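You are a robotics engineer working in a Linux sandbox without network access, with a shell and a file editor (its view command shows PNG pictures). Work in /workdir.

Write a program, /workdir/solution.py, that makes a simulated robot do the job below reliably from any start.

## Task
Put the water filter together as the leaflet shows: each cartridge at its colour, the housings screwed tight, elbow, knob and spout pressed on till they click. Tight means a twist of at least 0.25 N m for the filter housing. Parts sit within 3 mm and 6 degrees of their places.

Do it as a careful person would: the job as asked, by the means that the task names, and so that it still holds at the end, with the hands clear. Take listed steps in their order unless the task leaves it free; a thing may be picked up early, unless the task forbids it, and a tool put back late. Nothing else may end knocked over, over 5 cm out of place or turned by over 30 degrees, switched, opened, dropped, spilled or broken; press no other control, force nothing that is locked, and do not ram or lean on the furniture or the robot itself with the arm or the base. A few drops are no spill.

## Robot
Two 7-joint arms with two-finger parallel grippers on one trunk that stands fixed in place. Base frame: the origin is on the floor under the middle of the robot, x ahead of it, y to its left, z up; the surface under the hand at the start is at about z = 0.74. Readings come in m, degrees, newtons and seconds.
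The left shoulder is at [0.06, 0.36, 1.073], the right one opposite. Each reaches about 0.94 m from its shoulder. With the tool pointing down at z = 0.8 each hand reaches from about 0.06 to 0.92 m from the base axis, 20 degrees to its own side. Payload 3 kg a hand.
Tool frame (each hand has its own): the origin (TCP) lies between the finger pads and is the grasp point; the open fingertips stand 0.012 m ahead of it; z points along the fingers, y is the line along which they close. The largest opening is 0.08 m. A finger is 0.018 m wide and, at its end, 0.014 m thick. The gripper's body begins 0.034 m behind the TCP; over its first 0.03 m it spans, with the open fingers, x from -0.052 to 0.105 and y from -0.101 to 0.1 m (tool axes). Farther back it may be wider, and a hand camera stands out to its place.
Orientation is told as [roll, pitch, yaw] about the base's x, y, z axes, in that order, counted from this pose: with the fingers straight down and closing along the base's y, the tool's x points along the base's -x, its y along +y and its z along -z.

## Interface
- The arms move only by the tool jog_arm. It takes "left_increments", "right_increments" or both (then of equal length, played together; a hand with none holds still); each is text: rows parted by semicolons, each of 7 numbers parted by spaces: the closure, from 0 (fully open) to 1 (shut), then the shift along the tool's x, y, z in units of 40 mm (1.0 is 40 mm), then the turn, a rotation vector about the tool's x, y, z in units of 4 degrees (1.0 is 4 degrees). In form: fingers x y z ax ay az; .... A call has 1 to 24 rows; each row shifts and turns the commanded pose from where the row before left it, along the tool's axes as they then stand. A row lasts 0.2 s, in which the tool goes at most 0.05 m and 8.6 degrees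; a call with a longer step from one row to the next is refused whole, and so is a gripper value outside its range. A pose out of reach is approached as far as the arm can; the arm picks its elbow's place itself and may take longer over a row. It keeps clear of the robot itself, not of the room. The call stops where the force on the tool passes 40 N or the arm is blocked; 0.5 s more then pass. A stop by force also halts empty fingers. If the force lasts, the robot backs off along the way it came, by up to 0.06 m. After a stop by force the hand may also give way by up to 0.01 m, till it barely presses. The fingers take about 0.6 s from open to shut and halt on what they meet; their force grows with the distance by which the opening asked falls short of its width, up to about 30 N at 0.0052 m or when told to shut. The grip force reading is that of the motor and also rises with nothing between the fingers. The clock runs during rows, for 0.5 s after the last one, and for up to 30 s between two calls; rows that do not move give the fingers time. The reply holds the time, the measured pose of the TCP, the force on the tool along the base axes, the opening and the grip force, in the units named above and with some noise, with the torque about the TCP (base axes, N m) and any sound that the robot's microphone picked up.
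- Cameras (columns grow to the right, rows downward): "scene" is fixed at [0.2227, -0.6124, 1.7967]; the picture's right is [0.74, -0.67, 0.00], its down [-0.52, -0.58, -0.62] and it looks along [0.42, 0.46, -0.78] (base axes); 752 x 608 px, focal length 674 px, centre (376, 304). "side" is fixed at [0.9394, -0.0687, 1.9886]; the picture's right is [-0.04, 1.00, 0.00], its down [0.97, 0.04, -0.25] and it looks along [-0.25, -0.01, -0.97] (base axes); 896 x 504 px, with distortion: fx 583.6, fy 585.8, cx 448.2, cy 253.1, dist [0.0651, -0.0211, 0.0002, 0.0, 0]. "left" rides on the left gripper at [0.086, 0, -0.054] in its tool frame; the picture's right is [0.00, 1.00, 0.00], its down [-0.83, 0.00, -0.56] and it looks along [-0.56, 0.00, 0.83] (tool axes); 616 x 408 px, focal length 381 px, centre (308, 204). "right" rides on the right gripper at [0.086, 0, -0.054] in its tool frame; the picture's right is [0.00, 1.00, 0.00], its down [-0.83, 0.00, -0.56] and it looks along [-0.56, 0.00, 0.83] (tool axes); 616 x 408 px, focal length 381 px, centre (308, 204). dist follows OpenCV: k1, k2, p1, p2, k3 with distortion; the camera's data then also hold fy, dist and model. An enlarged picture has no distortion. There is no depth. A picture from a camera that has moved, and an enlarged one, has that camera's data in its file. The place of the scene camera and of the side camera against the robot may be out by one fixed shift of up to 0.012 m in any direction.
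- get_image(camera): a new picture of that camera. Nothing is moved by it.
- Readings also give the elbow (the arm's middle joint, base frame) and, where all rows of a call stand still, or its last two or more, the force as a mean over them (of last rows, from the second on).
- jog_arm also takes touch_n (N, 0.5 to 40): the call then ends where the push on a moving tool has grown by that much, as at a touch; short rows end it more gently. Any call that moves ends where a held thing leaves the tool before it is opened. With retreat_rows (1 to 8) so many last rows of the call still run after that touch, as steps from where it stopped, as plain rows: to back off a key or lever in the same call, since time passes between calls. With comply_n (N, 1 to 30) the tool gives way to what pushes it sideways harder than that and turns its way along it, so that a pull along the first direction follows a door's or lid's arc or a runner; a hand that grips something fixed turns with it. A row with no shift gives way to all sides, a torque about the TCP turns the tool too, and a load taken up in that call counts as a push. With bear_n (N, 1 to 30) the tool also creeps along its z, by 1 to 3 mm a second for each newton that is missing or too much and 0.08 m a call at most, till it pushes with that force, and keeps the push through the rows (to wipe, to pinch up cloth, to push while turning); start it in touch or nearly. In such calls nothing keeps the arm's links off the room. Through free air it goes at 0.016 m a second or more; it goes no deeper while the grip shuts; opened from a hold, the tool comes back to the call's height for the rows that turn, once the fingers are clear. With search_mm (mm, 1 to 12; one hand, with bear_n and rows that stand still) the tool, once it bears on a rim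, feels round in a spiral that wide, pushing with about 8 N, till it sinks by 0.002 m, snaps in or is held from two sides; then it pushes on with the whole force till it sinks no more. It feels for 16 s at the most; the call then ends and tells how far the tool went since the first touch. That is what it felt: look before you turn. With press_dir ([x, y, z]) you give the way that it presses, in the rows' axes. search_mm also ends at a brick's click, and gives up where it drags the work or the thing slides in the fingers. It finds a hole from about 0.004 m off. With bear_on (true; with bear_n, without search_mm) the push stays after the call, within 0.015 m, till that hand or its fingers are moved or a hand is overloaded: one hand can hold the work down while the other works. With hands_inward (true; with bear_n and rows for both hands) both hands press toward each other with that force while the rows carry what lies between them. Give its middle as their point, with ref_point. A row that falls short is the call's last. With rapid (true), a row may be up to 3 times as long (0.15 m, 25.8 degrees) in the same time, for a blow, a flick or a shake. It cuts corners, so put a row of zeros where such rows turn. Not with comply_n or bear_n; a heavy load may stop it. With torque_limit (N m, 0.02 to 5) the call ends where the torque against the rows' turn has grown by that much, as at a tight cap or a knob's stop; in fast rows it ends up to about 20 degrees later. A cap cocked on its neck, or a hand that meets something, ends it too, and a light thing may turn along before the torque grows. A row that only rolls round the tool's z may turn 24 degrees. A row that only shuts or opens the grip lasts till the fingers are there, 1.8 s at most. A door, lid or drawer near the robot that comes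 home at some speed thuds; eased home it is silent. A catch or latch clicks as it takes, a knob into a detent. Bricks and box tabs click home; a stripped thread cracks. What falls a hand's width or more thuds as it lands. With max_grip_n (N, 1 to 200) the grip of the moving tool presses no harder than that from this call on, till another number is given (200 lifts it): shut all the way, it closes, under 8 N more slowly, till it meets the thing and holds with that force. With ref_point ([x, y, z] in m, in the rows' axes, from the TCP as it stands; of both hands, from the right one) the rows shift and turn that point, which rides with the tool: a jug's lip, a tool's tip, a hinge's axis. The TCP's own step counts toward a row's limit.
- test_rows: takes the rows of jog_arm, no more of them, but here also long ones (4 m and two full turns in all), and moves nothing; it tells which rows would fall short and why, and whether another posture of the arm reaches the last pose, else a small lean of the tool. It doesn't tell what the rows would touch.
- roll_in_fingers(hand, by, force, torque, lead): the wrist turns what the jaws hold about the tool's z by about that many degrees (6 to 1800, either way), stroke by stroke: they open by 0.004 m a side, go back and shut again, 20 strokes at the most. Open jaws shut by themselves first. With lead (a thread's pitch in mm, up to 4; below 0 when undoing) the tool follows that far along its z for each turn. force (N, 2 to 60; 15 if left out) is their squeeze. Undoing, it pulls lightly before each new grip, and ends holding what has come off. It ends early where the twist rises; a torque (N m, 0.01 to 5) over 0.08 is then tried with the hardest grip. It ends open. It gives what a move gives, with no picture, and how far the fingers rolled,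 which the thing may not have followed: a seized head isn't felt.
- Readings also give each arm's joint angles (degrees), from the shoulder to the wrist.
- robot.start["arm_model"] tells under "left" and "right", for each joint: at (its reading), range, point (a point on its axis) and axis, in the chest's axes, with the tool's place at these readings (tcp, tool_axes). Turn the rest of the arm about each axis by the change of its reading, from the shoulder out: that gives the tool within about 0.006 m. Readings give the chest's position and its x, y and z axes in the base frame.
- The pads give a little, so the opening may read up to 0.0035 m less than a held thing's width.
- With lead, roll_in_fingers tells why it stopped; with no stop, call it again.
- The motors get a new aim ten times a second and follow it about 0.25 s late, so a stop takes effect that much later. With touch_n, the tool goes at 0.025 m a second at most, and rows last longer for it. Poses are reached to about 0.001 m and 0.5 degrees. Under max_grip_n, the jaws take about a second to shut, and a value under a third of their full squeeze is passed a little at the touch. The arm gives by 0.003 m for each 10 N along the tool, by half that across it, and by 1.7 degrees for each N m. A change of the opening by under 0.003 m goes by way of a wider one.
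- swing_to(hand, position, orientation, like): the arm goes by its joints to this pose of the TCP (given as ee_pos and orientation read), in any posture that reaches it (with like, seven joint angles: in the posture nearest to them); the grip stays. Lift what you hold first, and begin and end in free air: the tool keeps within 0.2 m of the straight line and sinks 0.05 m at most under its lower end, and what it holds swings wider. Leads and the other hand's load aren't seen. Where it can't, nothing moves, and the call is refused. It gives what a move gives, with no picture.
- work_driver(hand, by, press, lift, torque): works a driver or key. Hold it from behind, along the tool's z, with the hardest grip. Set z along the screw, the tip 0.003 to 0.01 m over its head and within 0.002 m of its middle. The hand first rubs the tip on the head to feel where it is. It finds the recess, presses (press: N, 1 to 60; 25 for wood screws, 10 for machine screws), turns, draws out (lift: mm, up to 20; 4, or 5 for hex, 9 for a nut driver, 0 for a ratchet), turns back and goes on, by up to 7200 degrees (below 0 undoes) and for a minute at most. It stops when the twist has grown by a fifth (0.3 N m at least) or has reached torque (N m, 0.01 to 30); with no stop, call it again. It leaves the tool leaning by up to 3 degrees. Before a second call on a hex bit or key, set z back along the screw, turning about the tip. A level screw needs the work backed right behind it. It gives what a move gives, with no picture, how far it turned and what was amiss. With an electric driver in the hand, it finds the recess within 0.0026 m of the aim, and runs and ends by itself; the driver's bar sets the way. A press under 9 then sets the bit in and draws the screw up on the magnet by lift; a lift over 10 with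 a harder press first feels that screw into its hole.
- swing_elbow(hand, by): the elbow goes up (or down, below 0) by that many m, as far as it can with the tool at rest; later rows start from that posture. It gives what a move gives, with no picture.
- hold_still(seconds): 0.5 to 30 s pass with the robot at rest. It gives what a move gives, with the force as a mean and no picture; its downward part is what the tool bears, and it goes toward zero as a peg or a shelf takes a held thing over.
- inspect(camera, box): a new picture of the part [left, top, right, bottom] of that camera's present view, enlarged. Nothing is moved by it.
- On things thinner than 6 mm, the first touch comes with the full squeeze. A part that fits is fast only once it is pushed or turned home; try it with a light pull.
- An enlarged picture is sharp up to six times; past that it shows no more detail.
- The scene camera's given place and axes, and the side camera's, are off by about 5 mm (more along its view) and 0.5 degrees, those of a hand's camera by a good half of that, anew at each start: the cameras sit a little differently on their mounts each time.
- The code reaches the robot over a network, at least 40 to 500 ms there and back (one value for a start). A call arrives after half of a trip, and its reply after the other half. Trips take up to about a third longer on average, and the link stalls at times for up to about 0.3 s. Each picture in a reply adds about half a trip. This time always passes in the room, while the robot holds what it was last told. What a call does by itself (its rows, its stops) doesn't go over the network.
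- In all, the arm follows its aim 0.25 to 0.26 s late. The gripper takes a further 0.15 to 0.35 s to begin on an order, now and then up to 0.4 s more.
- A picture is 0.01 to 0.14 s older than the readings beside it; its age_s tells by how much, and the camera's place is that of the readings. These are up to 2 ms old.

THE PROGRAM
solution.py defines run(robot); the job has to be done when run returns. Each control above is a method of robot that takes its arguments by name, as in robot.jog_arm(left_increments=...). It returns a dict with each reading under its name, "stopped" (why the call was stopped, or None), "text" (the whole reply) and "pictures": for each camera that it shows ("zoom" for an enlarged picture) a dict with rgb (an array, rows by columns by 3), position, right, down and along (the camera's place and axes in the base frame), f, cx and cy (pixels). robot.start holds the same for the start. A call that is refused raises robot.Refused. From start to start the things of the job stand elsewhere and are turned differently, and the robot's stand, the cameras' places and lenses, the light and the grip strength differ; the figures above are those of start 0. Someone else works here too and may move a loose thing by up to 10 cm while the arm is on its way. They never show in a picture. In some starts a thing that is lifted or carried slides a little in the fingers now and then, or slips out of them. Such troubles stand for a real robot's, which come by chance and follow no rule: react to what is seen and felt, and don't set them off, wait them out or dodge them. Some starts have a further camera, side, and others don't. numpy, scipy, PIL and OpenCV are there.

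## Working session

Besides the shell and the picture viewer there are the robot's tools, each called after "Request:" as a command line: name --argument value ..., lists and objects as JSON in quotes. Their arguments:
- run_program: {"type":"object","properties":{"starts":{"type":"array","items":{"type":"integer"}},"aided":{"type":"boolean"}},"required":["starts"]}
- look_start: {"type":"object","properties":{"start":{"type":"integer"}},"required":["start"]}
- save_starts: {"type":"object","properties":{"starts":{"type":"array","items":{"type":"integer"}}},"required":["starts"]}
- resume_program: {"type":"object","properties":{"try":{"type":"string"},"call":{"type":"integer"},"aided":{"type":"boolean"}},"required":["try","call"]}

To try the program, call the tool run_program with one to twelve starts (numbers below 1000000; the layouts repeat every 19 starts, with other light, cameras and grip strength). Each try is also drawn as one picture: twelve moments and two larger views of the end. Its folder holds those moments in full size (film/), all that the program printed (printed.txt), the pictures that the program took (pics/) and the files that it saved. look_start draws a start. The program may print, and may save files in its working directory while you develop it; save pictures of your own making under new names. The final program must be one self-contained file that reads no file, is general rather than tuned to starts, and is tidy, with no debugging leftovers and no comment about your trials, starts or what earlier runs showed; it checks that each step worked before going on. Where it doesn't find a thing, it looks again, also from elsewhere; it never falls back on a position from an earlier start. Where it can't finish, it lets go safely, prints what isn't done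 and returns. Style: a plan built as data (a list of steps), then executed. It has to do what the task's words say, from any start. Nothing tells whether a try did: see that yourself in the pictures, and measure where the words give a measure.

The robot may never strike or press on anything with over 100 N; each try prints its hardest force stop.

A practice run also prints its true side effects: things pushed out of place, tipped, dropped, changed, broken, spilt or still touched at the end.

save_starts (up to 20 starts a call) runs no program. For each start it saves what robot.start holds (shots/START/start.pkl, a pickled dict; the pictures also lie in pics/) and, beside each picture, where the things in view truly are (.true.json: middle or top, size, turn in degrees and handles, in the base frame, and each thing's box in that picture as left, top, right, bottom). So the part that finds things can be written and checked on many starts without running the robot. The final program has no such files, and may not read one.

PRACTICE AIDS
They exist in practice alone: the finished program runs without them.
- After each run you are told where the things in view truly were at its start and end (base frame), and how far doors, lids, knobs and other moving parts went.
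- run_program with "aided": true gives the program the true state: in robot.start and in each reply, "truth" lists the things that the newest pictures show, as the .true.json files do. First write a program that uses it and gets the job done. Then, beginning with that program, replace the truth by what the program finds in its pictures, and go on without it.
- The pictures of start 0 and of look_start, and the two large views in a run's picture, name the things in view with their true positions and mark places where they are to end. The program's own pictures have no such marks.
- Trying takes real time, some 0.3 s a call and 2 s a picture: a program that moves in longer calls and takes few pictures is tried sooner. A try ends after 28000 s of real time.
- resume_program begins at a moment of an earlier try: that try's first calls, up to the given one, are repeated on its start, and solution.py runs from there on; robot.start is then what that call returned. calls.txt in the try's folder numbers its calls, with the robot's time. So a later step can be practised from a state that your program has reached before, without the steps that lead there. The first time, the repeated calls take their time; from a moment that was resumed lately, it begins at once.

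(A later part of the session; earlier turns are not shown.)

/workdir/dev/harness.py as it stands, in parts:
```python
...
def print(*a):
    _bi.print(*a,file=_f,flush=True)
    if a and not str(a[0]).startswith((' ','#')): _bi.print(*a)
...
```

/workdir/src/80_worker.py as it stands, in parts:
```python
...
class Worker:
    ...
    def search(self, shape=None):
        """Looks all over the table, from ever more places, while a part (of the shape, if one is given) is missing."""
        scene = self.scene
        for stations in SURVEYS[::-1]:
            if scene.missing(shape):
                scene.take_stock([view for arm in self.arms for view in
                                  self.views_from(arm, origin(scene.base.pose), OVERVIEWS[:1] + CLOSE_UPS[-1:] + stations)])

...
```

```bash
cd /workdir && cat src/70_planner.py
```

```text
# ---------------------------------------------------------------------------------------- planning

SPARE_OPENING = 0.012
STAND_OFF = 0.045
REGRASP_COST = 3.5
PUSH = 0.065


def backed(tool, distance):
    return tool @ frame([0, 0, -distance])


def crowding(gap, least, ample):
    """A cost that starts where a gap is less than ample and is infinite where it is less than least."""
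    return np.where(gap < least, np.inf, np.clip((ample - gap) / (ample - least), 0, 1) ** 2)


@cache
def grasp_table(shape):
    """All grasps of a shape by pinch and lean (rows) and azimuth (columns), their widths and own costs."""
    grasps, costs = [], []
    for pinch in shape.pinches:
        tools = pinch.grasps()
        fingers, spread = finger_balls(pinch.width * MM), finger_balls(pinch.width * MM + SPARE_OPENING)
        allowed = np.isin(LEANS, pinch.leans)[:, None] & np.isin(AZIMUTHS, pinch.azimuths)
        cost = np.where(allowed, pinch.cost + 0.6 * (LEANS[:, None] / 60) ** 2, np.inf)
        cost = cost + np.where(gaps(shape.solids, tools, fingers) < -2 * MM, np.inf, 0)
        for distance in 0, 0.015, 0.03, STAND_OFF:
            cost += 0.25 * crowding(gaps(shape.solids, backed(tools, distance), spread), 2 * MM, 5 * MM)
            cost += 0.25 * crowding(gaps(shape.solids, backed(tools, distance), PALM), 3 * MM, 8 * MM)
        grasps.append(tools)
        costs.append(cost)
    widths = np.repeat([pinch.width * MM for pinch in shape.pinches], len(LEANS))
    return np.concatenate(grasps), widths, np.concatenate(costs)


def blindness(grasps):
    """From 0 to 1: how far the hand's camera fails to see the upright part's foot, or sees it only end on."""
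    camera = grasps @ CAMERA_MOUNT
    foot = origin(inverse(camera))
    outside = ramp(np.abs(foot[..., 1]) / np.maximum(foot[..., 2], MM), 0.4, 0.55)
    return np.maximum(outside, ramp(angle(origin(camera), Z), 22, 10))


def aiming_cost(grasps):
    """High where the camera would look away from the seat, or where the foot hangs unseen or far from the fingers."""
    looking_up, lever = ramp(angle((grasps @ CAMERA_MOUNT)[..., :3, 2], -Z), 66, 76), grasps[..., 2, 3]
    return 9 * np.maximum(looking_up, blindness(grasps) * np.interp(lever, [0.025, 0.06], [0.25, 1.3])) + 20 * (lever > 0.12)


@dataclass(eq=False)
class Site:
    """A place where a part may be put: what it costs to reach it there, and from there on, for each turn of it."""
    pose: np.ndarray
    onward: np.ndarray
    step: Step = None
    final: bool = False
    access: np.ndarray = None

    def options(self):
        return np.array([np.roll(self.access, -index, -1) for index in range(len(AZIMUTHS))])


@dataclass
class Leg:
    """One pick and place or, with a sweep (degrees), one swivel on the seat."""
    cost: float
    arm: Arm
    start: np.ndarray
    grasp: np.ndarray
    width: float
    site: Site
    facing: float
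    sweep: float = None


class Planner:
    """Chooses hands, grasps and stopping places, so that hand and forearm keep clear of the scene."""

    def __init__(self, scene, arms):
        self.scene, self.arms = scene, arms
        self.failed = []

    def room_cost(self, tools, widths, obstacles):
        """How cramped the hand is at the poses, on its way in and on its way up."""
        costs = np.zeros(len(tools))
        for way, opened in ((np.eye(4), False), (frame([0, 0, -0.02]), False), (frame([0, 0, -STAND_OFF]), True)):
            for rise in (MM, 0.03, 0.07) if way[2, 3] != -0.02 else (MM,):
                for width in np.unique(widths):
                    left = np.flatnonzero(np.isfinite(costs) & (widths == width))
                    poses = moved(tools[left] @ way, rise * Z)
                    fingers = finger_balls(FULL_OPENING if opened else width + SPARE_OPENING)
                    costs[left] = np.maximum(costs[left], crowding(gaps(obstacles, poses, fingers), 0.5 * MM, 7 * MM)
                                             + 2 * crowding(gaps(obstacles, poses, PALM), 4 * MM, 20 * MM))
        return costs

    def arm_cost(self, arm, tools, obstacles):
        """What it costs the arm to be at the poses, to back off from them, and to keep off the other, parked, hand."""
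        joints, reached = arm.linkage.solve(tools)
        reached &= arm.linkage.solve(backed(tools, STAND_OFF), joints, rounds=8)[1]
        cost = 0.5 * arm.linkage.strain(joints) + crowding(arm.linkage.forearm_gap(joints, obstacles), 0, 0.04)
        cost += 1.5 * np.clip(-arm.side * tools[:, 1, 3] - 0.05, 0, None)
        parked = next(origin(other.home) for other in self.arms if other is not arm)
        hand = placed(tools, np.outer([0, -0.12, -0.24], Z))
        cost += crowding(norm((hand - parked)[..., :2]).min(1), 0.27, 0.33)
        for other, tool in self.failed:
            if other is arm:
                alike = (np.degrees(norm(turn_vector(tools @ inverse(tool)))) < 18) & (norm(origin(tools - tool)) < 0.02)
                cost += 1.5 * alike
        return np.where(reached, cost, np.inf), joints

    def access(self, shape, pose, obstacles, wanted=True):
        """For each arm and grasp, the cost of having the hand on a part at the pose."""
        grasps, widths, own = grasp_table(shape)
        costs = np.full((len(self.arms),) + own.shape, np.inf)
        rows, columns = np.nonzero(np.isfinite(own).any(1, keepdims=True) & np.ones(own.shape, bool) & wanted)
        tools = pose @ grasps[rows, columns]
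        room = np.where(tools[:, 2, 2] < 0.1, 0, np.inf)
        room[room == 0] = self.room_cost(tools[room == 0], widths[rows][room == 0], obstacles)
        for cost, arm in zip(costs, self.arms):
            fits = np.isfinite(room) & (norm(placed(tools, [0, 0, -0.3]) - arm.linkage.shoulder) < 0.9)
            if fits.any():
                cost[rows[fits], columns[fits]] = room[fits] + self.arm_cost(arm, tools[fits], obstacles)[0]
        return costs

    def free_spots(self, part, around):
        """Two spots on the bare table, roomy and near the given point."""
        spots = grid(np.arange(0.42, self.scene.base.pose[0, 3] - 0.11, 0.02), np.arange(-0.5, 0.51, 0.02), [0.0])
        spots[:, 2] = self.scene.table
        things = self.scene.solids(part)
        things = Solids(things.rods, things.boxes[1:])
        room = things.distance(spots[:, None] + np.array([0.005, 0.04, 0.09])[:, None] * Z, 0.14).min(1)
        rating = np.where(room > 0.05, room - 0.25 * norm(spots[:, :2] - around), -np.inf)
        for _ in range(2):
            if np.isfinite(rating.max()):
                best = spots[rating.argmax()]
                rating[norm(spots - best) < 0.12] = -np.inf
                yield best

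    def table_sites(self, part, around):
        """Sites on free spots: upright if the part can stand, and lying as it lies but facing other ways."""
        for number, spot in enumerate(self.free_spots(part, around)):
            if part.shape.stands:
                yield Site(frame(spot), np.zeros(len(AZIMUTHS)))
            if tilt(part.pose) > 45 and number == 0:
                lying = self.scene.laid_flat(part)
                for bearing in 135, 180, 225:
                    pose = turn(Z, bearing - np.degrees(np.arctan2(lying[1, 2], lying[0, 2]))) @ lying
                    yield Site(part.shape.on_spot(pose, spot), np.where(AZIMUTHS == 0, 1.0, np.inf))

    def goal_site(self, step):
        facing = np.zeros(len(AZIMUTHS)) if step.facing is None else np.where(AZIMUTHS == step.facing % 360, 0, np.inf)
        return Site(self.scene.seat(step, step.let_go), facing, step, final=True)

    def first_leg(self, part, goals, stops=(), without=()):
        """The first leg of the cheapest way to bring the part to one of the goals, by way of stops if need be."""
        shape, obstacles = part.shape, self.scene.solids(part, *without)
        grasps, widths, own = grasp_table(shape)
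        starts = [part.pose]
        if shape in CARTRIDGES.values() and tilt(part.pose) > 30:
            starts.append(part.pose @ shape.upside_down)
        picks = own + np.array([self.access(shape, start, obstacles, np.isfinite(own))
                                + 30 * np.maximum(norm((origin(start @ grasps) - part.middle)[..., :2]) - 0.015, 0)
                                for start in starts])
        if not np.isfinite(picks).any():
            return None
        sites, leg, stops = list(goals), None, iter(stops)
        for regrasps in range(4):
            for site in sites:
                if site.access is None:
                    site.access = self.access(shape, site.pose, obstacles)
                    site.access += aiming_cost(grasps) if site.step else 0.3 * blindness(grasps)
            ahead = np.array([site.options() for site in sites])
            if regrasps == 0:
                values = np.array([site.onward for site in sites])
            else:
                entry = np.array([site.onward for site in sites])
                stopping = entry + REGRASP_COST + (ahead + own + held).min((2, 3, 4))
                values = np.where(np.array([site.final for site in sites])[:, None], entry, stopping)
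            totals = (ahead + values[..., None, None, None]).reshape((-1,) + ahead.shape[2:])
            held = totals.min(0)
            start, arm, row, column = np.unravel_index((picks + held).argmin(), picks.shape)
            cost = (picks + held).min()
            if np.isfinite(cost):
                site, facing = divmod(totals[:, arm, row, column].argmin(), len(AZIMUTHS))
                leg = Leg(cost, self.arms[arm], starts[start], grasps[row, column], widths[row], sites[site], AZIMUTHS[facing])
                if cost < picks.min() + (regrasps + 1) * REGRASP_COST + 1:
                    break
            sites += list(stops)
        return leg

    def handiest(self, arm, poses, short=3 * MM):
        """Of these poses for the arm's load, the one to which the hand can best bring it as it now holds it."""
        tools, obstacles = moved(poses, short * Z) @ inverse(arm.hold), self.scene.solids(arm.load)
        costs = self.room_cost(tools, np.full(len(tools), arm.opening), obstacles) + self.arm_cost(arm, tools, obstacles)[0]
        if not np.isfinite(costs).any():
            raise Trouble(f"the {arm.load.shape.name} sits awkwardly in the fingers")
        return poses[(costs + apart(tools, arm.tool)[1] / 60).argmin()]

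    def resting_place(self, arm):
        """A pose on a free spot of the table in which the arm can leave its load."""
        shape, spots = arm.load.shape, list(self.free_spots(arm.load, [0.5, 0.2 * arm.side]))
        attitudes = [frame(axes=rests[0, :3, :3]) for rests in shape.rests if tilt(rests[0]) > 85]
        poses = [shape.on_spot(turned, spot) for spot in spots for attitude in [np.eye(4)] * shape.stands + attitudes
                 for turned in turn(Z, all_round(20)) @ attitude]
        if not poses:
            raise Trouble("the table has no free spot")
        return self.handiest(arm, np.array(poses), short=8 * MM)

    def ring_costs(self, arm, tools, widths, obstacles):
        """For poses that follow each other (first axis): each one's cost, and whether the joints flow on to the next."""
        flat, shape = tools.reshape(-1, 4, 4), tools.shape[:-2]
        costs, joints = self.arm_cost(arm, flat, obstacles)
        costs += self.room_cost(flat, np.broadcast_to(widths, shape).ravel(), obstacles)
        joints = joints.reshape(shape + (7,))
        return costs.reshape(shape), np.abs(np.roll(joints, -1, 0) - joints).max(-1) < np.radians(28)

    def swivel_leg(self, part, step):
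        """The leg that turns a perched part on its seat, the short way or the long, till it faces as it should."""
        scene, legs = self.scene, []
        grasps, widths, own = grasp_table(part.shape)
        rows, columns = np.nonzero(np.isfinite(own) & (angle(grasps[..., :3, 2], -Z) < 35))
        now = scene.facing(part)
        short = 0 if step.facing is None else wrapped(step.facing - now)
        for sweep in [short] if abs(short) < 60 else [short, short - 360 * np.sign(short)]:
            facings = now + np.linspace(0, sweep, int(abs(sweep) / 18) + 2)
            poses = scene.seat(step, step.home + 3, facings)
            if scene.leeway(step, facings[1:]).min() > 2 * MM:
                for arm in self.arms:
                    costs, flows = self.ring_costs(arm, poses[:, None] @ grasps[rows, columns], widths[rows], scene.solids(part))
                    costs = np.where(flows[:-1].all(0), costs.max(0) + own[rows, columns] + abs(sweep) / 360, np.inf)
                    row, column = rows[costs.argmin()], columns[costs.argmin()]
                    legs.append(Leg(costs.min(), arm, poses[0], grasps[row, column], widths[row], self.goal_site(step),
                                    now + sweep, sweep))
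        return min((leg for leg in legs if leg.cost < 6), key=lambda leg: leg.cost, default=None)

    def toward_seat(self, part, step, without=()):
        """A part that has to face a certain way may first be perched on its seat facing another.

        From there it is swivelled, if the hand has room for that, or else picked up anew.
        """
        scene = self.scene
        goals, stops = [self.goal_site(step)], self.table_sites(part, [0.52, 0.4 * part.pose[1, 3]])
        if step.finish == "click" and scene.perched(part, step):
            leg = self.swivel_leg(part, step)
            if leg:
                return leg
        elif step.facing is not None:
            perch = replace(step, let_go=step.home + 7, finish="lay")
            pose, barred = scene.seat(perch, perch.let_go), np.where(scene.leeway(step, AZIMUTHS) > 0.012, 0, np.inf)
            if part.shape.edges[:, 2].max() > HOUSING.edges[:, 2].max():
                goals.append(Site(pose, barred + REGRASP_COST, perch, final=True))
            else:
                stops = [Site(pose, barred + 1, perch), *stops]
        return self.first_leg(part, goals, stops, without)

    def out_of_the_way(self, part):
        sites = list(self.table_sites(part, [0.44, 0.6 * part.pose[1, 3]]))
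        for site in sites:
            site.final, site.onward = True, site.onward * REGRASP_COST
        return self.first_leg(part, sites) if sites else None

    def next_move(self, step):
        """The part to move next for the step, and its leg: the step's own part, or one that is in the way."""
        scene = self.scene
        seat = origin(scene.seat(step, step.home))
        own_parts = sorted(scene.loose(step.shape), key=lambda part: norm(part.middle - seat))
        for part in self.must_go_first(step):
            leg = self.out_of_the_way(part)
            if leg:
                return part, leg
        legs = []
        for part in own_parts:
            legs += [(part, leg) for leg in [self.toward_seat(part, step)] if leg]
            if legs and legs[-1][1].cost < 2:
                break
        if legs:
            return min(legs, key=lambda pair: pair[1].cost)
        for part in own_parts:
            near = [other for other in scene.loose() if other is not part and
                    min(norm(other.middle - part.middle), norm(other.middle - seat)) < 0.17]
            for other in sorted(near, key=lambda other: norm(other.middle - part.middle)):
                if self.toward_seat(part, step, without=[other]):
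                    leg = self.out_of_the_way(other)
                    if leg:
                        return other, leg
        return None

    def push_along(self, part, way, obstacles):
        """For a level push of the part: the cost, the arm, and the pose of its shut fingers behind the part."""
        skin, across = placed(part.pose, part.shape.skin[:, :3]) - part.middle, np.cross(Z, way)
        leans = spin(np.radians(grid([-20, 0, 20], [-40, -20, 0, 20], [0])))
        attitudes = (leans[:, None] @ turn(Z, all_round(15)) @ POINTING_DOWN).reshape(-1, 4, 4)
        fingers, tools = finger_balls(0), []
        centres = rotated(attitudes, fingers[:, :3])
        front = np.where(fingers[:, 2] > -0.01, centres @ way + fingers[:, 3], -1).max(1)
        bottom = (centres[..., 2] - fingers[:, 3]).min(1)
        for aside, share in grid([-0.007, 0, 0.007], [0.15, 0.4]):
            rear = (skin @ way)[np.abs(skin @ across - aside) < 0.01].min(initial=0) - 3 * MM
            height = skin[:, 2].min() + share * min(np.ptp(skin[:, 2]), 0.03)
            behind = aside * across + np.outer(rear - front, way) + np.outer(height - bottom, Z)
            tools += list(moved(attitudes, part.middle + behind))
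        tools, room = np.array(tools), np.zeros(len(tools))
        for share, rise in grid([0, 0.5, 1], [0, 0.04, 0.08]):
            poses = moved(tools, share * PUSH * way + rise * Z)
            room = np.maximum(room, crowding(gaps(obstacles, poses, fingers), 0.5 * MM, 6 * MM)
                              + crowding(gaps(obstacles, poses, PALM), 6 * MM, 20 * MM))
            tools, room = tools[np.isfinite(room)], room[np.isfinite(room)]
            if not len(tools):
                return np.inf, None, None
        costs = np.array([room + (tilt(tools) - 180) ** 2 / 40 ** 2 + self.arm_cost(arm, tools, obstacles)[0]
                          + self.arm_cost(arm, moved(tools, PUSH * way), obstacles)[0] for arm in self.arms])
        arm, tool = np.unravel_index(costs.argmin(), costs.shape)
        return costs.min(), self.arms[arm], tools[tool]

    def best_push(self, part):
        """The arm, its pose and the way for pushing a part that no grasp reaches to where one does, if there are such."""
        obstacles, own, options = self.scene.solids(part), grasp_table(part.shape)[2], []
        skin = placed(part.pose, part.shape.skin[:, :3]) + 3 * MM * Z
        for way in rotated(turn(Z, all_round(15)), X):
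            squeeze = np.maximum(-obstacles.distance(skin + np.linspace(0, PUSH, 7)[:, None, None] * way).min(1), 0)
            if squeeze.max() < squeeze[0] + 3 * MM:
                cost, arm, tool = self.push_along(part, way, obstacles)
                if np.isfinite(cost):
                    later = self.access(part.shape, moved(part.pose, (PUSH - 0.008) * way), obstacles, np.isfinite(own)) + own
                    options.append((cost + min(later.min(), 6) + squeeze.max() / MM, arm, tool, way))
        return min(options, key=lambda option: option[0])[1:] if options else None

    def longest_stroke(self, part):
        """The arm, and its grasps on a seated housing's cap in clockwise order, for the longest turn in one go."""
        grasps, widths, own = grasp_table(part.shape)
        pose, obstacles, strokes = frame(origin(part.pose), self.scene.base.pose[:3, :3]), self.scene.solids(part), []
        for row in np.flatnonzero(np.abs(LEANS) <= 30):
            tools = pose @ grasps[row, ::-1]
            for arm in self.arms:
                costs, flows = self.ring_costs(arm, tools, widths[row], obstacles)
                linked = flows & (np.maximum(costs, np.roll(costs, -1)) < 2.5)
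                for first in np.flatnonzero(linked & ~np.roll(linked, 1)):
                    run = (first + np.arange(np.roll(linked, -first).argmin() + 1)) % len(tools)
                    strokes.append((len(run) * (1 - abs(LEANS[row]) / 60) - costs[run].mean(), arm, grasps[row, ::-1][run]))
        if not strokes:
            raise Trouble("no hand can turn it")
        return max(strokes, key=lambda stroke: stroke[0])[1:]

    def must_go_first(self, step):
        """Loose parts that lie on the step's seat, or that could hardly be picked up once the step is done."""
        seated = step.shape.solids.at(self.scene.seat(step, step.home))
        column = Solids([rod((*step.spot, step.home), (*step.spot, 200), 32)]).at(self.scene.base.pose)
        for part in self.scene.loose():
            if part.shape is step.shape:
                continue
            gap = gaps(column, part.pose, part.shape.skin)
            if gap < 0.004:
                yield part
            elif gap < 0.1 and step.shape is not RING:
                own = grasp_table(part.shape)[2]
                now, later = ((self.access(part.shape, part.pose, obstacles, np.isfinite(own)) + own).min()
                              for obstacles in (self.scene.solids(part), self.scene.solids(part) + seated))
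                if later > now + 2:
                    yield part
```

```bash
cd /workdir && cat dev/t_head.py; cat dev/sm; cat dev/ln; cat dev/lib.py; cat dev/ed.py
```

```text
from lib import *
for r in sys.argv[2:]:
    R=Run(r)
    for e in R.events:
        if e['kind']!='watch': continue
        n=e['after']['n']; e['before']['room']=([],e['before']['room'][1]); f=R.fitter(e); part=f.scene.parts[e['part']]
        if not part.shape.name.startswith(sys.argv[1]): continue
        v=R.view(f,n); m=max(i for i in range(n-8,n) if R.tape[i-1-R.off][0]=='inspect'); v0=R.view(f,m)
        t=min([t for t in e['truth'] if t['name']==NAMES[part.shape.name]],key=lambda t:norm(part.middle-t['centre']))
        f.look=lambda *a:v; e0=(part.middle-t['centre'])*1e3; t0=time.time()
        try: f.watch(v.arm,part,[v0])
        except Trouble as t: print(r,n,e0,t); continue
        print(r[4:],n,e0,'->',(part.middle-t['centre'])*1e3,round(merit(part.shape,part.pose,[v0,v],f.scene.solids(part),False),2),f'{tilt(part.pose):.1f}',t['tilt'],f'z{part.pose[2,3]*1e3:.0f} {time.time()-t0:.1f}s')
#!/bin/bash
# sm RUN FROMSTEP [TOSTEP]: summary with call numbers
awk -v a="# STEP $2 " -v b="# STEP ${3:-99} " 'index($0,a)==1{p=1} index($0,b)==1{p=0} /^ +[0-9]+ /{n=$1; if(p&&/heard|left the tool|limit at|blocked|REFUSED|search_mm/){s=$0; sub(/.* w /,"w ",s); print n,substr(s,1,90)}; next} p&&!/^# base True/{print n,$0}' /workdir/runs/$1/log.txt | sed -E "s/ +/ /g; s/\[ /[/g; s/, /,/g; s/'//g; s/stopped in row ([0-9]+) \((left|right) hand\): /r\1 /; s/; the commanded pose.*//; s/ hd [^ ]*$//; s/# //; s/the force on the tool changed by as much as was asked/TOUCH/; s/cartridge/c/g" | cut -c1-150
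#!/bin/bash
# ln RUN A B : log lines of calls A..B
awk -v a=$2 -v b=$3 '$1+0==a{p=1} $1+0>b{p=0} p' /workdir/runs/$1/log.txt | grep -v " get_image \| inspect " | sed -E "s/ +/ /g; s/jog_a //; s/\[ /[/g; s/, /,/g; s/'//g; s/stopped in row ([0-9]+) \((left|right) hand\): /r\1 /; s/; the commanded pose.*//" | cut -c1-${4:-190}
import glob,pickle,time,types,sys
for _f in sorted(glob.glob('/workdir/src/*.py')): exec(compile(open(_f).read(),_f,'exec'))
class FakeArm:
    def __init__(s,n): s.name=n; s.lens=np.eye(4); s.mount=CAMERA_MOUNT
def load(s):
    d=pickle.load(open(f'/workdir/data/{s}.pkl','rb')); arms={n:FakeArm(n) for n in('left','right')}; V=[]
    for p in d['pics']:
        a=arms[p['hand']]; a.tool=p['tool']; a.opening=p['opening']; V.append(View(p,a))
    return d,arms,V
def overlay(v,items,scale=1,crop=None):
    im=np.clip(v.rgb,0,255).astype('u1')
    im=cv2.resize(im,None,fx=scale,fy=scale,interpolation=cv2.INTER_CUBIC)
    for it in items:
        sh,pose=it[:2]; col=it[2] if len(it)>2 else (0,255,0)
        P,_=sh.outline(pose,origin(v.camera)); ok=v.shows(P,sh.opaque.at(pose))
        for u in (v.project(P[ok])[0]+.5)*scale-.5: cv2.circle(im,(int(u[0]*8),int(u[1]*8)),6,col,-1,shift=3)
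    if crop is not None:
        c=((v.project(crop[0][None])[0][0]+.5)*scale); im=cv2.getRectSubPix(im,(crop[1],crop[1]),(float(round(c[0]))+.5,float(round(c[1]))+.5))
    return im
def sheet(ims,name,cols=3,s=1):
    h=max(i.shape[0] for i in ims);w=max(i.shape[1] for i in ims)
    ims=[np.pad(i,((0,h-i.shape[0]),(0,w-i.shape[1]),(0,0))) for i in ims]
    while len(ims)%cols: ims.append(ims[0]*0)
    im=np.vstack([np.hstack(ims[i:i+cols]) for i in range(0,len(ims),cols)])
    cv2.imwrite('/workdir/view/'+name,cv2.resize(im,None,fx=s,fy=s,interpolation=cv2.INTER_AREA)[...,::-1])
def scene_of(s):
    D=pickle.load(open(f'/workdir/data/scene{s}.pkl','rb')); sc=Scene(); sc.base.pose=D['base']; sc.table=D['base'][2,3]; sc.leaflet.pose=D['leaflet']; sc.room=Solids(*D['room'])
    for k,b in sc.boards.items(): b.pose=D['boards'][k]
    for p,q in zip(sc.parts,D['parts']): p.pose=q
    sc.room+=Solids(boxes=[block((-400, 400), (-1200, -660), (0, 120), sc.base.pose)])
    return sc
def loaded(s):
    d,arms,V=load(s); l=pickle.load(open('/workdir/data/cal.pkl','rb'))[s][1]
    for n in arms: arms[n].lens=l[n]
    return d,arms,V
np.set_printoptions(precision=1,suppress=True,linewidth=200)
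NAMES={'housing':'filter housing','blue cartridge':'mineral cartridge','black cartridge':'carbon cartridge','white cartridge':'sediment cartridge','ring':'sealing ring','knob':'tap knob','elbow':'inlet elbow','strainer':'thimble strainer','spout':'swivel spout','base':'water filter base'}
class Run:
    def __init__(s,name):
        s.start,s.tape=pickle.load(open(f'/workdir/runs/{name}/tape.pkl','rb')); s.off,s.events=pickle.load(open(f'/workdir/runs/{name}/events.pkl','rb')); s.off*=s.off>5
    def fitter(s,e,when='before'):
        D=e[when]; f=Fitter(types.SimpleNamespace(start=s.start)); sc=f.scene
        sc.base.pose=D['base']; sc.table=D['base'][2,3]; sc.leaflet.pose=D['leaflet']; sc.room=Solids(*D['room']); sc.beyond=Solids(*D['beyond'])
        for k,b in sc.boards.items(): b.pose=D['boards'][k]
        for p,(q,i,l) in zip(sc.parts,D['parts']): p.pose,p.step,p.last_seen=q,None if i is None else PLAN[i],l
        f.arms[0].readings.update(D['readings'])
        for a,d,(i,h) in zip(f.arms,D['arms'],e['hold' if when=='before' else 'hold2']): a.__dict__.update(d); a.hold=h; a.load=None if i is None else sc.parts[i]
        return f
    def view(s,f,n):
        name,k,r=s.tape[n-1-s.off]; a=f.arms[k['camera']=='right']; 
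        if name=='inspect': s.view(f,max(i for i in range(1+s.off,n) if s.tape[i-1-s.off][0]=='get_image' and s.tape[i-1-s.off][1]==dict(camera=a.name)))
        return View(list(r['pictures'].values())[0],a,name=='inspect')
    def event(s,n,kind=None):
        return next(e for e in s.events if e['after']['n']==n and kind in(None,e['kind']))
    def show(s,n,kind=None,scale=2):
        e=s.event(n,kind); f0,f1=s.fitter(e),s.fitter(e,'after'); v=s.view(f1,n); items=[]
        for f,col in(f0,(255,255,0)),(f1,(0,255,0)):
            a=f.arms[v.arm.name=='right']
            if e['kind']=='see_load': items.append((a.load.shape,v.tool@a.hold,col))
            elif e['kind']=='see_base': items.append((BASE,f.scene.base.pose,col))
            elif f.scene.parts[e['part']].pose is not None: items.append((f.scene.parts[e['part']].shape,f.scene.parts[e['part']].pose,col))
        return overlay(v,items,scale)
def _p(path): return path if path.startswith('/') else '/workdir/src/'+path.replace('.py','')+'.py'
def sub(path, *pairs):
    path=_p(path); s=open(path).read()
    if isinstance(pairs[0],str): pairs=[pairs]
    elif isinstance(pairs[0],list): pairs=pairs[0]
    for a,b in pairs:
        assert s.count(a)==1,(path,a,s.count(a))
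        s=s.replace(a,b)
    open(path,'w').write(s)
def between(path,a,b,new):
    path=_p(path); s=open(path).read(); assert s.count(a)==1,(a,s.count(a)); i=s.index(a); j=s.index(b,i+len(a)) if b else len(s)
    open(path,'w').write(s[:i]+new+s[j:])
```

```bash
cd /workdir/dev && export OMP_NUM_THREADS=1; (timeout 500 python t_head.py '' 022_start13 022_start3 > /tmp/a.txt 2>&1 &) ; timeout 500 python t_head.py '' 022_start15 022_start14 > /tmp/b.txt 2>&1; sleep 20; cat /tmp/a.txt /tmp/b.txt | awk '{print}' | sed -E 's/ +/ /g' | python -c "
import sys,re,numpy as np
n=0
for l in sys.stdin:
    m=re.search(r'-> \[([^\]]*)\] (\S+) (\S+) (\S+)',l); n+=1
    if not m: print(l.strip()); continue
    e=np.array(m.group(1).split(),float)
    if np.abs(e[:2]).max()>2.0 or abs(float(m.group(3))-float(m.group(4)))>4: print(l.strip())
print(n)
"
```

```text
Traceback (most recent call last):
File "/workdir/dev/t_head.py", line 9, in <module>
t=min([t for t in e['truth'] if t['name']==NAMES[part.shape.name]],key=lambda t:norm(part.middle-t['centre']))
ValueError: min() iterable argument is empty
14
```

```bash
cd /workdir/dev && export OMP_NUM_THREADS=1; sed -i "s/        t=min(\[t for t in e\['truth'\] if t\['name'\]==NAMES\[part.shape.name\]\],key=lambda t:norm(part.middle-t\['centre'\]))/        T=[t for t in e['truth'] if t['name']==NAMES[part.shape.name]]\n        if not T: continue\n        t=min(T,key=lambda t:norm(part.middle-t['centre']))/" t_head.py; (timeout 550 python -u t_head.py '' 022_start13 022_start3 > /tmp/a.txt 2>&1 &) ; timeout 550 python -u t_head.py '' 022_start15 022_start14 > /tmp/b.txt 2>&1; sleep 10; cat > /tmp/flt.py <<'EOF'
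import sys,re,numpy as np
n=0
for l in sys.stdin:
    m=re.search(r'-> \[([^\]]*)\] (\S+) (\S+) (\S+)',l); n+=1
    if not m: print(l.strip()); continue
    e=np.array(m.group(1).split(),float)
    if np.abs(e[:2]).max()>2.0 or abs(float(m.group(3))-float(m.group(4)))>4: print(l.strip())
print(n)
EOF
cat /tmp/a.txt /tmp/b.txt | sed -E 's/ +/ /g' | python /tmp/flt.py; pgrep -f t_head
```

```text
start13 794 [-0.7 2.3 2.9] -> [-3.3 0.2 12.2] 0.63 94.5 94 z764 4.7s
start3 241 [ 0.3 -0.1 1.7] -> [ 0.1 -0.9 1.7] 0.68 0.1 180 z741 0.4s
start3 248 [ 0.1 -0.9 1.7] -> [-1. -0.3 1.6] 0.75 0.1 180 z741 0.6s
start3 275 [ 0.7 -0.3 1.9] -> [-0.1 -0.4 1.6] 0.72 0.0 180 z775 0.9s
start3 622 [-3.3 0.1 3.3] -> [-1.4 -2.8 17.2] 0.75 95.6 96 z765 3.7s
start15 319 [-0.7 -0.2 1.5] -> [-0.7 -0.1 1.2] 0.71 0.0 180 z775 1.1s
022_start15 532 [97.6 -4. 0.5] the housing is not where it was
start15 651 [-0.7 -0.2 3.6] -> [-2.3 -0.7 0.8] 0.61 0.0 0 z775 0.9s
start15 765 [ 8.1 -6.5 -4. ] -> [ 4.3 2.8 -0.2] 0.5 94.2 89 z756 7.6s
start15 772 [ 4.3 2.8 -0.2] -> [2.5 2.6 1.6] 0.65 90.5 89 z755 8.0s
start15 797 [ 1.6 2.4 -3.7] -> [ 2.2 3.1 -0.4] 0.66 89.0 90 z753 8.8s
start14 208 [ 1.8 -3.6 0.2] -> [-0.3 -0.4 0.9] 0.75 0.1 180 z740 0.6s
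start14 235 [0.1 0.5 1.8] -> [-0.4 0.4 0.8] 0.69 0.0 180 z774 0.6s
start14 786 [-3.5 -0.4 1.4] -> [ -2.7 -17.3 -22.6] 0.66 94.2 95 z763 3.4s
152
```

```bash
cd /workdir && for x in "13 794" "3 622" "14 786"; do set -- $x; dev/sm 022_start$1 9 | awk -v n=$2 '$1>=n-25 && $1<=n+60' | cut -c1-130; echo; done; grep -n "twins" src/*.py
```

```text
780 w 0.0288 [heard: snap,"r2 TOUCH
788 watch knob [628.5 127.6 777.8] err [0.2 -0.5 -0.4] tilt 1.6/0
788 carried knob (array([0.5,1.6,37.2]),True)
788 STEP 12 spout clicked onto its post at call 788 real 2155s cpu 157s
788 LEG spout [728.3 -135.7 760.9] tilt 94 -> home right p0 a-75 t20 r120/-90 c8.5 f190 swNone
794 watch spout [671.3 -87.2 763.7] err [-1.1 2.3 2.5] tilt 94.7/94
804 load spout dtool [-0.4 -0.9 -0.1] [0.1 -0.2 0.5] sup 0.76 err [-0.6 -2.4 -1.8] tilt 0.5/0
807 load spout dtool [-0.1 -0.1 -0. ] [0. -0. -0.] sup 0.81 err [-0.5 -2.9 -2.4] tilt 0.2/1
822 watch spout [627.3 28.4 774.6] err [-0.2 0.8 -3.9] tilt 0.0/0
822 carried spout (array([0.4,0. ,34. ]),np.False_)
822 LEG spout [602.8 27.8 845.1] tilt 0 -> home left p4 a0 t0 r-179/-90 c0.7 f-90 sw88.59455932528186
828 watch spout [627.2 28.4 774.6] err [-0.2 0.1 -3.9] tilt 0.1/0
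837 w 0.0094 [heard: snap,"r2 TOUCH
844 watch spout [627.1 27.6 774.6] err [-0.1 -0.8 -1.9] tilt 0.0/0
844 carried spout (array([0.2,0. ,34. ]),np.True_)
846 The water filter is put together.
846 END real 2307s cpu 173s pics 182

607 w 0.0291 [heard: snap,"r2 TOUCH
615 watch knob [626.8 27.7 778.6] err [0.4 -0.4 0.3] tilt 2.2/0
615 carried knob (array([0.1,2.2,37.4]),True)
615 STEP 12 spout clicked onto its post at call 615 real 1751s cpu 127s
615 LEG spout [782.7 -250.9 757.3] tilt 96 -> home right p0 a-75 t21 r-173/-90 c8.0 f180 swNone
622 watch spout [716.1 -282.7 765. ] err [-3.3 0.7 2.7] tilt 95.6/96
632 load spout dtool [0.5 -0.2 0.9] [0.1 -0. -0.1] sup 0.65 err [-0.4 -4.4 -2.7] tilt 0.2/3
635 load spout dtool [0.3 -0.1 -0.3] [0. -0.3 -0.1] sup 0.78 err [-1.1 -4.2 -2.5] tilt 0.2/3
650 watch spout [624.9 -72.7 775.2] err [-1.4 0.3 -3.3] tilt 0.0/0
650 carried spout (array([0.9,0. ,34. ]),np.False_)
650 LEG spout [600.6 -69.7 845.7] tilt 0 -> home right p5 a0 t0 r-7/90 c0.8 f270 sw96.66577394441157
656 watch spout [625.5 -71.9 775.2] err [-0.9 -0.4 -3.3] tilt 0.1/0
665 w 0.0093 [heard: snap,"r2 TOUCH
672 watch spout [624.9 -72.1 775.2] err [-0.5 -0.6 -1.3] tilt 0.0/0
672 carried spout (array([0.2,0. ,34. ]),np.True_)
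674 The water filter is put together.
674 END real 1901s cpu 145s pics 156

771 w 0.029 [heard: snap,"r2 TOUCH
779 watch knob [626.9 -21.6 778. ] err [-0.4 0.2 -0.3] tilt 1.6/0
779 carried knob (array([0.8,1.6,37.6]),True)
779 STEP 12 spout clicked onto its post at call 779 real 2407s cpu 154s
779 LEG spout [728.5 -345.4 758.4] tilt 95 -> home right p0 a-75 t21 r-170/-90 c8.0 f180 swNone
786 watch spout [663.1 -382. 762.6] err [-3.8 -0.9 0.9] tilt 94.3/95
795 load spout dtool [0.2 0.2 -1.1] [-0.1 -0.2 -0.2] sup 0.79 err [-0.4 -1.1 -3.3] tilt 0.6/1
798 load spout dtool [0.1 0.1 -0.1] [0. -0.1 -0.2] sup 0.80 err [0. -1.6 -3.2] tilt 0.5/1
837 load spout dtool [4.8 -0.1 -1.4] [-0. -0.3 -0.2] sup 0.62 err [-0.4 -4.6 1.7] tilt 0.4/4
840 load spout dtool [-2.4 0.2 0.7] [0. -0.2 -0.2] sup 0.72 err [-0.4 -4. -1.3] tilt 0.2/4

src/20_shapes.py:51:        self.twins = [np.eye(4)]
src/20_shapes.py:213:    shape.twins.append(shape.upside_down)
src/20_shapes.py:243:    shape.twins = list(turn(Z, all_round(30)))
src/20_shapes.py:273:    shape.twins = list(turn(Z, all_round(12)))
src/60_scene.py:163:        twins = [pose @ twin for twin in part.shape.twins if tilt(pose @ twin) < 135]
src/60_scene.py:164:        return ranked(part.shape, twins, views, self.solids(part), (3, 10), NEAR)[:1]
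src/85_fitter.py:25:        guesses = [*guesses, *(pose for pose in part.pose @ np.array(shape.twins) if abs(tilt(pose) - tilt(part.pose)) < 20)]
```

```bash
cd /workdir && cat src/20_shapes.py
```

```text
# ------------------------------------------------------------------------------------------ shapes

FINGERTIP = 0.012
LEANS = np.array([-90, -75, -60, -45, -37, -30, -20, -10, 0, 10, 20, 30, 37, 45, 60, 75, 90])
STEEP = tuple(LEANS[np.abs(LEANS) >= 45])
AZIMUTHS = np.arange(0, 360, 10)


@dataclass
class Pinch:
    """Where the pads meet a part (mm): the height on the place's axis, the width, and how near the fingertips."""
    height: float
    width: float
    depth: float
    cost: float = 0
    place: np.ndarray = field(default_factory=frame)
    azimuths: tuple = tuple(AZIMUTHS)
    leans: tuple = tuple(LEANS)

    def grasps(self):
        """The tool's poses in the part's frame, for every lean and azimuth."""
        leaning = self.place @ frame(self.height * MM * Z) @ turn(Y, -LEANS) @ POINTING_DOWN
        return turn(Z, AZIMUTHS) @ (leaning @ frame(np.multiply.outer(self.depth, -MM * Z)))[:, None]


def end_to_end(length, depth):
    """The pinches of a drum by its two flat ends."""
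    return [Pinch(0, length, depth, cost=1.5, place=frame(length / 2 * MM * Z) @ turn(X, way), leans=(0,))
            for way in (-90, 90)]


def both_ways(place, width, depth, cost, leans):
    """The pinches at a place off the part's axis, with the hand's camera on either side."""
    return [Pinch(0, width, depth, cost, place @ turn(Z, way), (0,), leans) for way in (0, 180)]


class Shape:
    """A rigid thing: its sampled edges, coloured spots and solids, how it may rest and be pinched.

    Twins are turns that leave it looking nearly the same.  What mirrors in a glossy thing looks like its edges.
    """

    def __init__(self, name, spacing=3.5):
        self.name, self.spacing = name, spacing
        self.edges = np.zeros((0, 7))
        self.spots, self.colours = np.zeros((0, 3)), []
        self.solids, self.opaque = Solids(), Solids()
        self.rests = []
        self.twins = [np.eye(4)]
        self.pinches, self.stands, self.glossy = [], True, False

    def add_edges(self, points, tangents, radius=0):
        rows = np.column_stack([points * MM, unit(tangents + 0 * points), np.full(len(points), radius * MM)])
        self.edges = np.vstack([self.edges, rows])

    def line(self, a, b, radius=0, density=1):
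        a, b = np.array([a, b], float)
        count = max(round(density * norm(b - a) / self.spacing), 2)
        self.add_edges(a + (b - a) * (np.arange(count)[:, None] + 0.5) / count, b - a, radius)

    def polygon(self, *corners):
        for a, b in zip(corners, corners[1:] + corners[:1]):
            self.line(a, b)

    def circle(self, centre, radius, axis=Z):
        count = int(np.clip(2 * np.pi * radius / self.spacing, 12, 36))
        spokes = rotated(turn(axis, np.arange(count) * 360 / count), Y)
        self.add_edges(centre + radius * spokes, np.cross(axis, spokes))

    def tube(self, a, b, radius, bore=0, clear=False):
        for side in radius, -radius:
            self.line(a, b, side, density=0.4 if clear else 1)
        for solids in [self.solids] + [self.opaque] * (not clear):
            solids.rods.append(rod(a, b, radius, bore))

    def drum(self, bottom, top, radius, bore=0, at=(0, 0)):
        self.tube((*at, bottom), (*at, top), radius, bore)
        for height in bottom, top:
            for edge in filter(None, (radius, bore)):
                self.circle((*at, height), edge)

    def dome(self, bottom, top, radius):
        """A rounded end, which shows no sharp edge."""
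        for solids in self.solids, self.opaque:
            solids.rods.append(rod((0, 0, bottom), (0, 0, top), radius))

    def paint(self, colour, *points):
        self.spots = np.vstack([self.spots, np.array(points) * MM])
        self.colours += [colour] * len(points)

    def on_spot(self, pose, spot):
        """The pose, shifted so that the shape's middle is over the spot and its lowest point as low as it."""
        lowest = min([min(a[2], b[2]) - r * norm(unit(b - a)[:2]) for a, b, r, _ in self.solids.at(pose).rods
                      if not self.solids.boxes], default=0)
        return moved(pose, spot - np.append(placed(pose, self.middle)[:2], lowest))

    def may_rest(self, headings=(0,), lean=0, roll=0, floor=4):
        attitude = self.on_spot(turn(Y, lean) @ turn(Z, roll), (TABLE + floor * MM) * Z)
        self.rests.append(turn(Z, headings) @ attitude)

    @cached_property
    def middle(self):
        return (self.edges[:, :3].min(0) + self.edges[:, :3].max(0)) / 2

    @cached_property
    def skin(self):
        """A cloud of points on the surface."""
        points = np.vstack([self.outline(np.eye(4), 10 * side)[0] for side in (X, Y)])
        return np.pad(points[np.unique(np.round(points / 0.007), axis=0, return_index=True)[1]], [(0, 0), (0, 1)])

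    @property
    def upside_down(self):
        return about(self.middle, turn(X, 180))

    def outline(self, pose, eye):
        """Points and tangents of the edges and silhouettes, as seen from the eye."""
        points, tangents = placed(pose, self.edges[:, :3]), rotated(pose, self.edges[:, 3:6])
        radii = self.edges[:, 6:]
        sight = eye - points
        sight -= tangents * dot(sight, tangents)[:, None]
        sine = np.minimum(np.abs(radii) / (norm(sight)[:, None] + 1e-9), 1)
        sight = unit(sight)
        points = points + radii * np.sqrt(1 - sine ** 2) * np.cross(tangents, sight) + np.abs(radii) * sine * sight
        return points, tangents


def all_round(step):
    return np.arange(0, 360, step)


BOARD, PEDESTAL, DECK = 8, 18, 34
NECKS = {"white": (28, 85), "black": (28, 0), "blue": (28, -85)}
PORT, STEM, POST = (-40, 100), (-40, 0), (-40, -100)


def base_shape():
    shape = Shape("base")
    shape.solids.boxes.append(block((-67.5, 67.5), (-135, 135), (0, DECK)))
    for colour, (x, y) in NECKS.items():
        shape.polygon((-15.5, y - 15, DECK), (-4.5, y - 15, DECK), (-4.5, y + 15, DECK), (-15.5, y + 15, DECK))
        shape.paint(colour, (-10, y - 8, DECK), (-10, y + 8, DECK))
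        shape.tube((x, y, DECK), (x, y, 53), 22.75, 19.15)
        shape.tube((x, y, DECK), (x, y, 52), 4.5)
        for height, radius in (53, 22.45), (53, 19.15), (52, 4.5):
            shape.circle((x, y, height), radius)
    shape.drum(DECK, 49, 11, 7.4, PORT)
    shape.drum(DECK, 37.5, 9, at=STEM)
    for place, bottom, top, radius in (STEM, 37.5, 54, 4), (POST, DECK, 56, 6):
        shape.tube((*place, bottom), (*place, top), radius)
        shape.circle((*place, top - 0.5), radius - 0.5)
    shape.may_rest(np.arange(-30, 31, 3), floor=0)
    return shape


def board_shape(*fixtures):
    shape = Shape("board", spacing=12)
    shape.solids = Solids([rod((x, y, BOARD), (x, y, top), radius) for x, y, top, radius in fixtures],
                          [block((-150, 150), (-122.5, 122.5), (0, BOARD))])
    shape.polygon(*[(150 * x, 122.5 * y, BOARD) for x, y in ((-1, -1), (1, -1), (1, 1), (-1, 1))])
    shape.paint("wood", *grid([-135, 0, 135], [-110, 0, 110], [BOARD]))
    shape.may_rest(np.arange(-30, 31, 2), floor=0)
    return shape


def leaflet_shape():
    """The leaflet on its stand, from the middle of its lower edge; the wall is right behind it."""
    shape = Shape("leaflet", spacing=12)
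    shape.solids.boxes += [block((0, 300), (-211, 211), (-5, 0), turn(Y, -60.3)),
                           block((150, 190), (-211, 211), (0, 262))]
    shape.solids.rods.append(rod((3, -208, 4), (3, 208, 4), 8))
    shape.polygon((0, -210, 3), (148, -210, 262), (148, 210, 262), (0, 210, 3))
    shape.paint("white", *grid([12], [-195, 0, 195], [24]))
    return shape


def ring_shape():
    shape = Shape("ring")
    shape.drum(0, 4.7, 28, 23.4)
    for start, radius, height in (0, 24.4, 1), (15, 27, 3.7), (30, 27, 1), (45, 24.4, 3.7):
        shape.paint("red", *rotated(turn(Z, start + all_round(60)), [radius, 0, height]))
    for floor in 4, PEDESTAL, DECK:
        shape.may_rest(floor=floor)
    shape.pinches = [Pinch(2.4, 56, 7), Pinch(2.4, 56, 10.7, cost=0.8)]
    return shape


def cartridge_shape(colour):
    shape = Shape(f"{colour} cartridge")
    shape.drum(0, 7, 17.8)
    shape.tube((0, 0, 7), (0, 0, 88), 17.15)
    shape.drum(88, 95, 17.8)
    shape.circle((0, 0, 0), 6.3)
    shape.circle((0, 0, 95), 6.3)
    shape.paint(colour, *grid([-8, 8], [-8, 8], [9, 47, 86]))
    shape.may_rest()
    shape.may_rest(np.arange(0, 180, 9), lean=90)
    shape.may_rest(all_round(12), lean=60)
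    shape.pinches = [Pinch(77, 34.5, 2), Pinch(55, 34.5, 3, cost=0.5),
                     *[Pinch(78, 34.5, 8, cost=2.5, place=turn(Z, phase), leans=STEEP) for phase in (0, 5)]]
    return shape


def housing_shape():
    shape = Shape("housing")
    shape.drum(0, 16, 28, 23)
    shape.tube((0, 0, 16), (0, 0, 88), 27.3, 23, clear=True)
    shape.drum(88, 107.5, 27.7)
    shape.paint("white", *grid([-14, 14], [-14, 14], [98]), (0, 0, 104), *rotated(turn(Z, all_round(90)), [25, 0, 8]))
    shape.may_rest()
    shape.may_rest(all_round(9), lean=90, floor=2)
    shape.twins.append(shape.upside_down)
    shape.pinches = [Pinch(98, 55.4, 2), Pinch(72, 54.6, 3, cost=0.5),
                     Pinch(99, 56, 2, cost=0.8, place=shape.upside_down, leans=STEEP),
                     Pinch(65, 54.6, 3, cost=0.8, place=shape.upside_down, leans=STEEP)]
    return shape


def strainer_shape():
    shape = Shape("strainer", spacing=2.5)
    shape.drum(0, 28, 6.5)
    shape.paint("brass", (0, 0, 6), (0, 0, 13), (0, 0, 20), (0, 0, 26))
    shape.may_rest()
    shape.may_rest(np.arange(0, 180, 20), lean=90)
    shape.pinches = [Pinch(23, 13, 7), Pinch(21, 13, 11, cost=0.8)]
    return shape


def elbow_shape():
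    shape = Shape("elbow", spacing=3)
    shape.drum(0, 40.5, 15)
    shape.dome(40.5, 43, 12.5)
    shape.tube((14, 0, 35.5), (27, 0, 35.5), 7)
    shape.tube((27, 0, 35.5), (31, 0, 35.5), 7.5)
    shape.circle((27, 0, 35.5), 7.5, X)
    shape.circle((31, 0, 35.5), 7.5, X)
    shape.paint("white", (0, 0, 12), (0, 0, 25), (0, 0, 38), (18, 0, 35.5))
    shape.paint("blue", (29.5, -3, 35.5), (29.5, 3, 35.5))
    shape.may_rest(all_round(15))
    for roll in -75.6, 75.6, 180:
        shape.may_rest(all_round(15), lean=90, roll=roll, floor=0)
    shape.twins = list(turn(Z, all_round(30)))
    shape.pinches = [Pinch(28, 30, 3), Pinch(14, 30, 5, cost=0.4),
                     *both_ways(frame([8 * MM, 0, 35.5 * MM]) @ turn(Z, 90), 46, 4, 0.6, LEANS), *end_to_end(43, 8)]
    return shape


def knob_shape():
    shape = Shape("knob", spacing=3)
    shape.drum(0, 23.5, 14.8)
    shape.paint("black", *grid([-7, 7], [-7, 7], [7, 18]))
    shape.may_rest()
    shape.may_rest(all_round(45), lean=30, floor=0)
    shape.may_rest(np.arange(0, 180, 30), lean=90)
    shape.pinches = [Pinch(15, 30, 4)]
    return shape


def spout_shape():
    shape = Shape("spout", spacing=4)
    shape.drum(0, 30, 13)
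    shape.dome(30, 33, 9)
    bend = [(23 - 23 * np.cos(a), 0, 118 + 23 * np.sin(a)) for a in np.radians([0, 30, 60, 90])]
    path = [(0, 0, 34), *bend, *[(57 - x, 0, z) for x, _, z in bend[::-1]], (57, 0, 107)]
    for a, b in zip(path, path[1:]):
        shape.tube(a, b, 4.85)
    shape.circle(path[-1], 4.85)
    shape.paint("shiny", (0, 0, 8), (0, 0, 22), (0, 0, 55), (0, 0, 85), *path[1::2])
    shape.may_rest(all_round(12))
    for roll in -90, 90:
        shape.may_rest(all_round(6), lean=94.2, roll=roll, floor=2)
    shape.twins = list(turn(Z, all_round(12)))
    shape.pinches = [Pinch(19, 26, 3), Pinch(50, 9.7, 3, cost=0.3), Pinch(75, 9.7, 4.5, cost=0.6), Pinch(100, 9.7, 6.5, cost=1.5),
                     *both_ways(frame([8 * MM, 0, 133 * MM]), 9.7, 3, 0.5, (-10, 0, 10))]
    leans = np.radians(np.minimum(np.abs(LEANS), 45))
    grazing = FINGERTIP / MM - (3.8 - 7 * np.sin(leans)) / np.cos(leans)
    for x, z, slope, cost in (12, 137, -30, 3), (28.5, 141, 0, 2), (39, 140, 15, 2), (45, 137, 30, 2), (53, 129, 60, 3):
        for side in -90, 90:
            place = frame([x * MM, 0, z * MM]) @ turn(Y, slope) @ turn(X, side)
            shape.pinches += both_ways(place, 10.5, grazing, cost, (-45, -37, -30, -20, 0, 20, 30, 37, 45))
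    shape.stands, shape.glossy = False, True
    return shape
```

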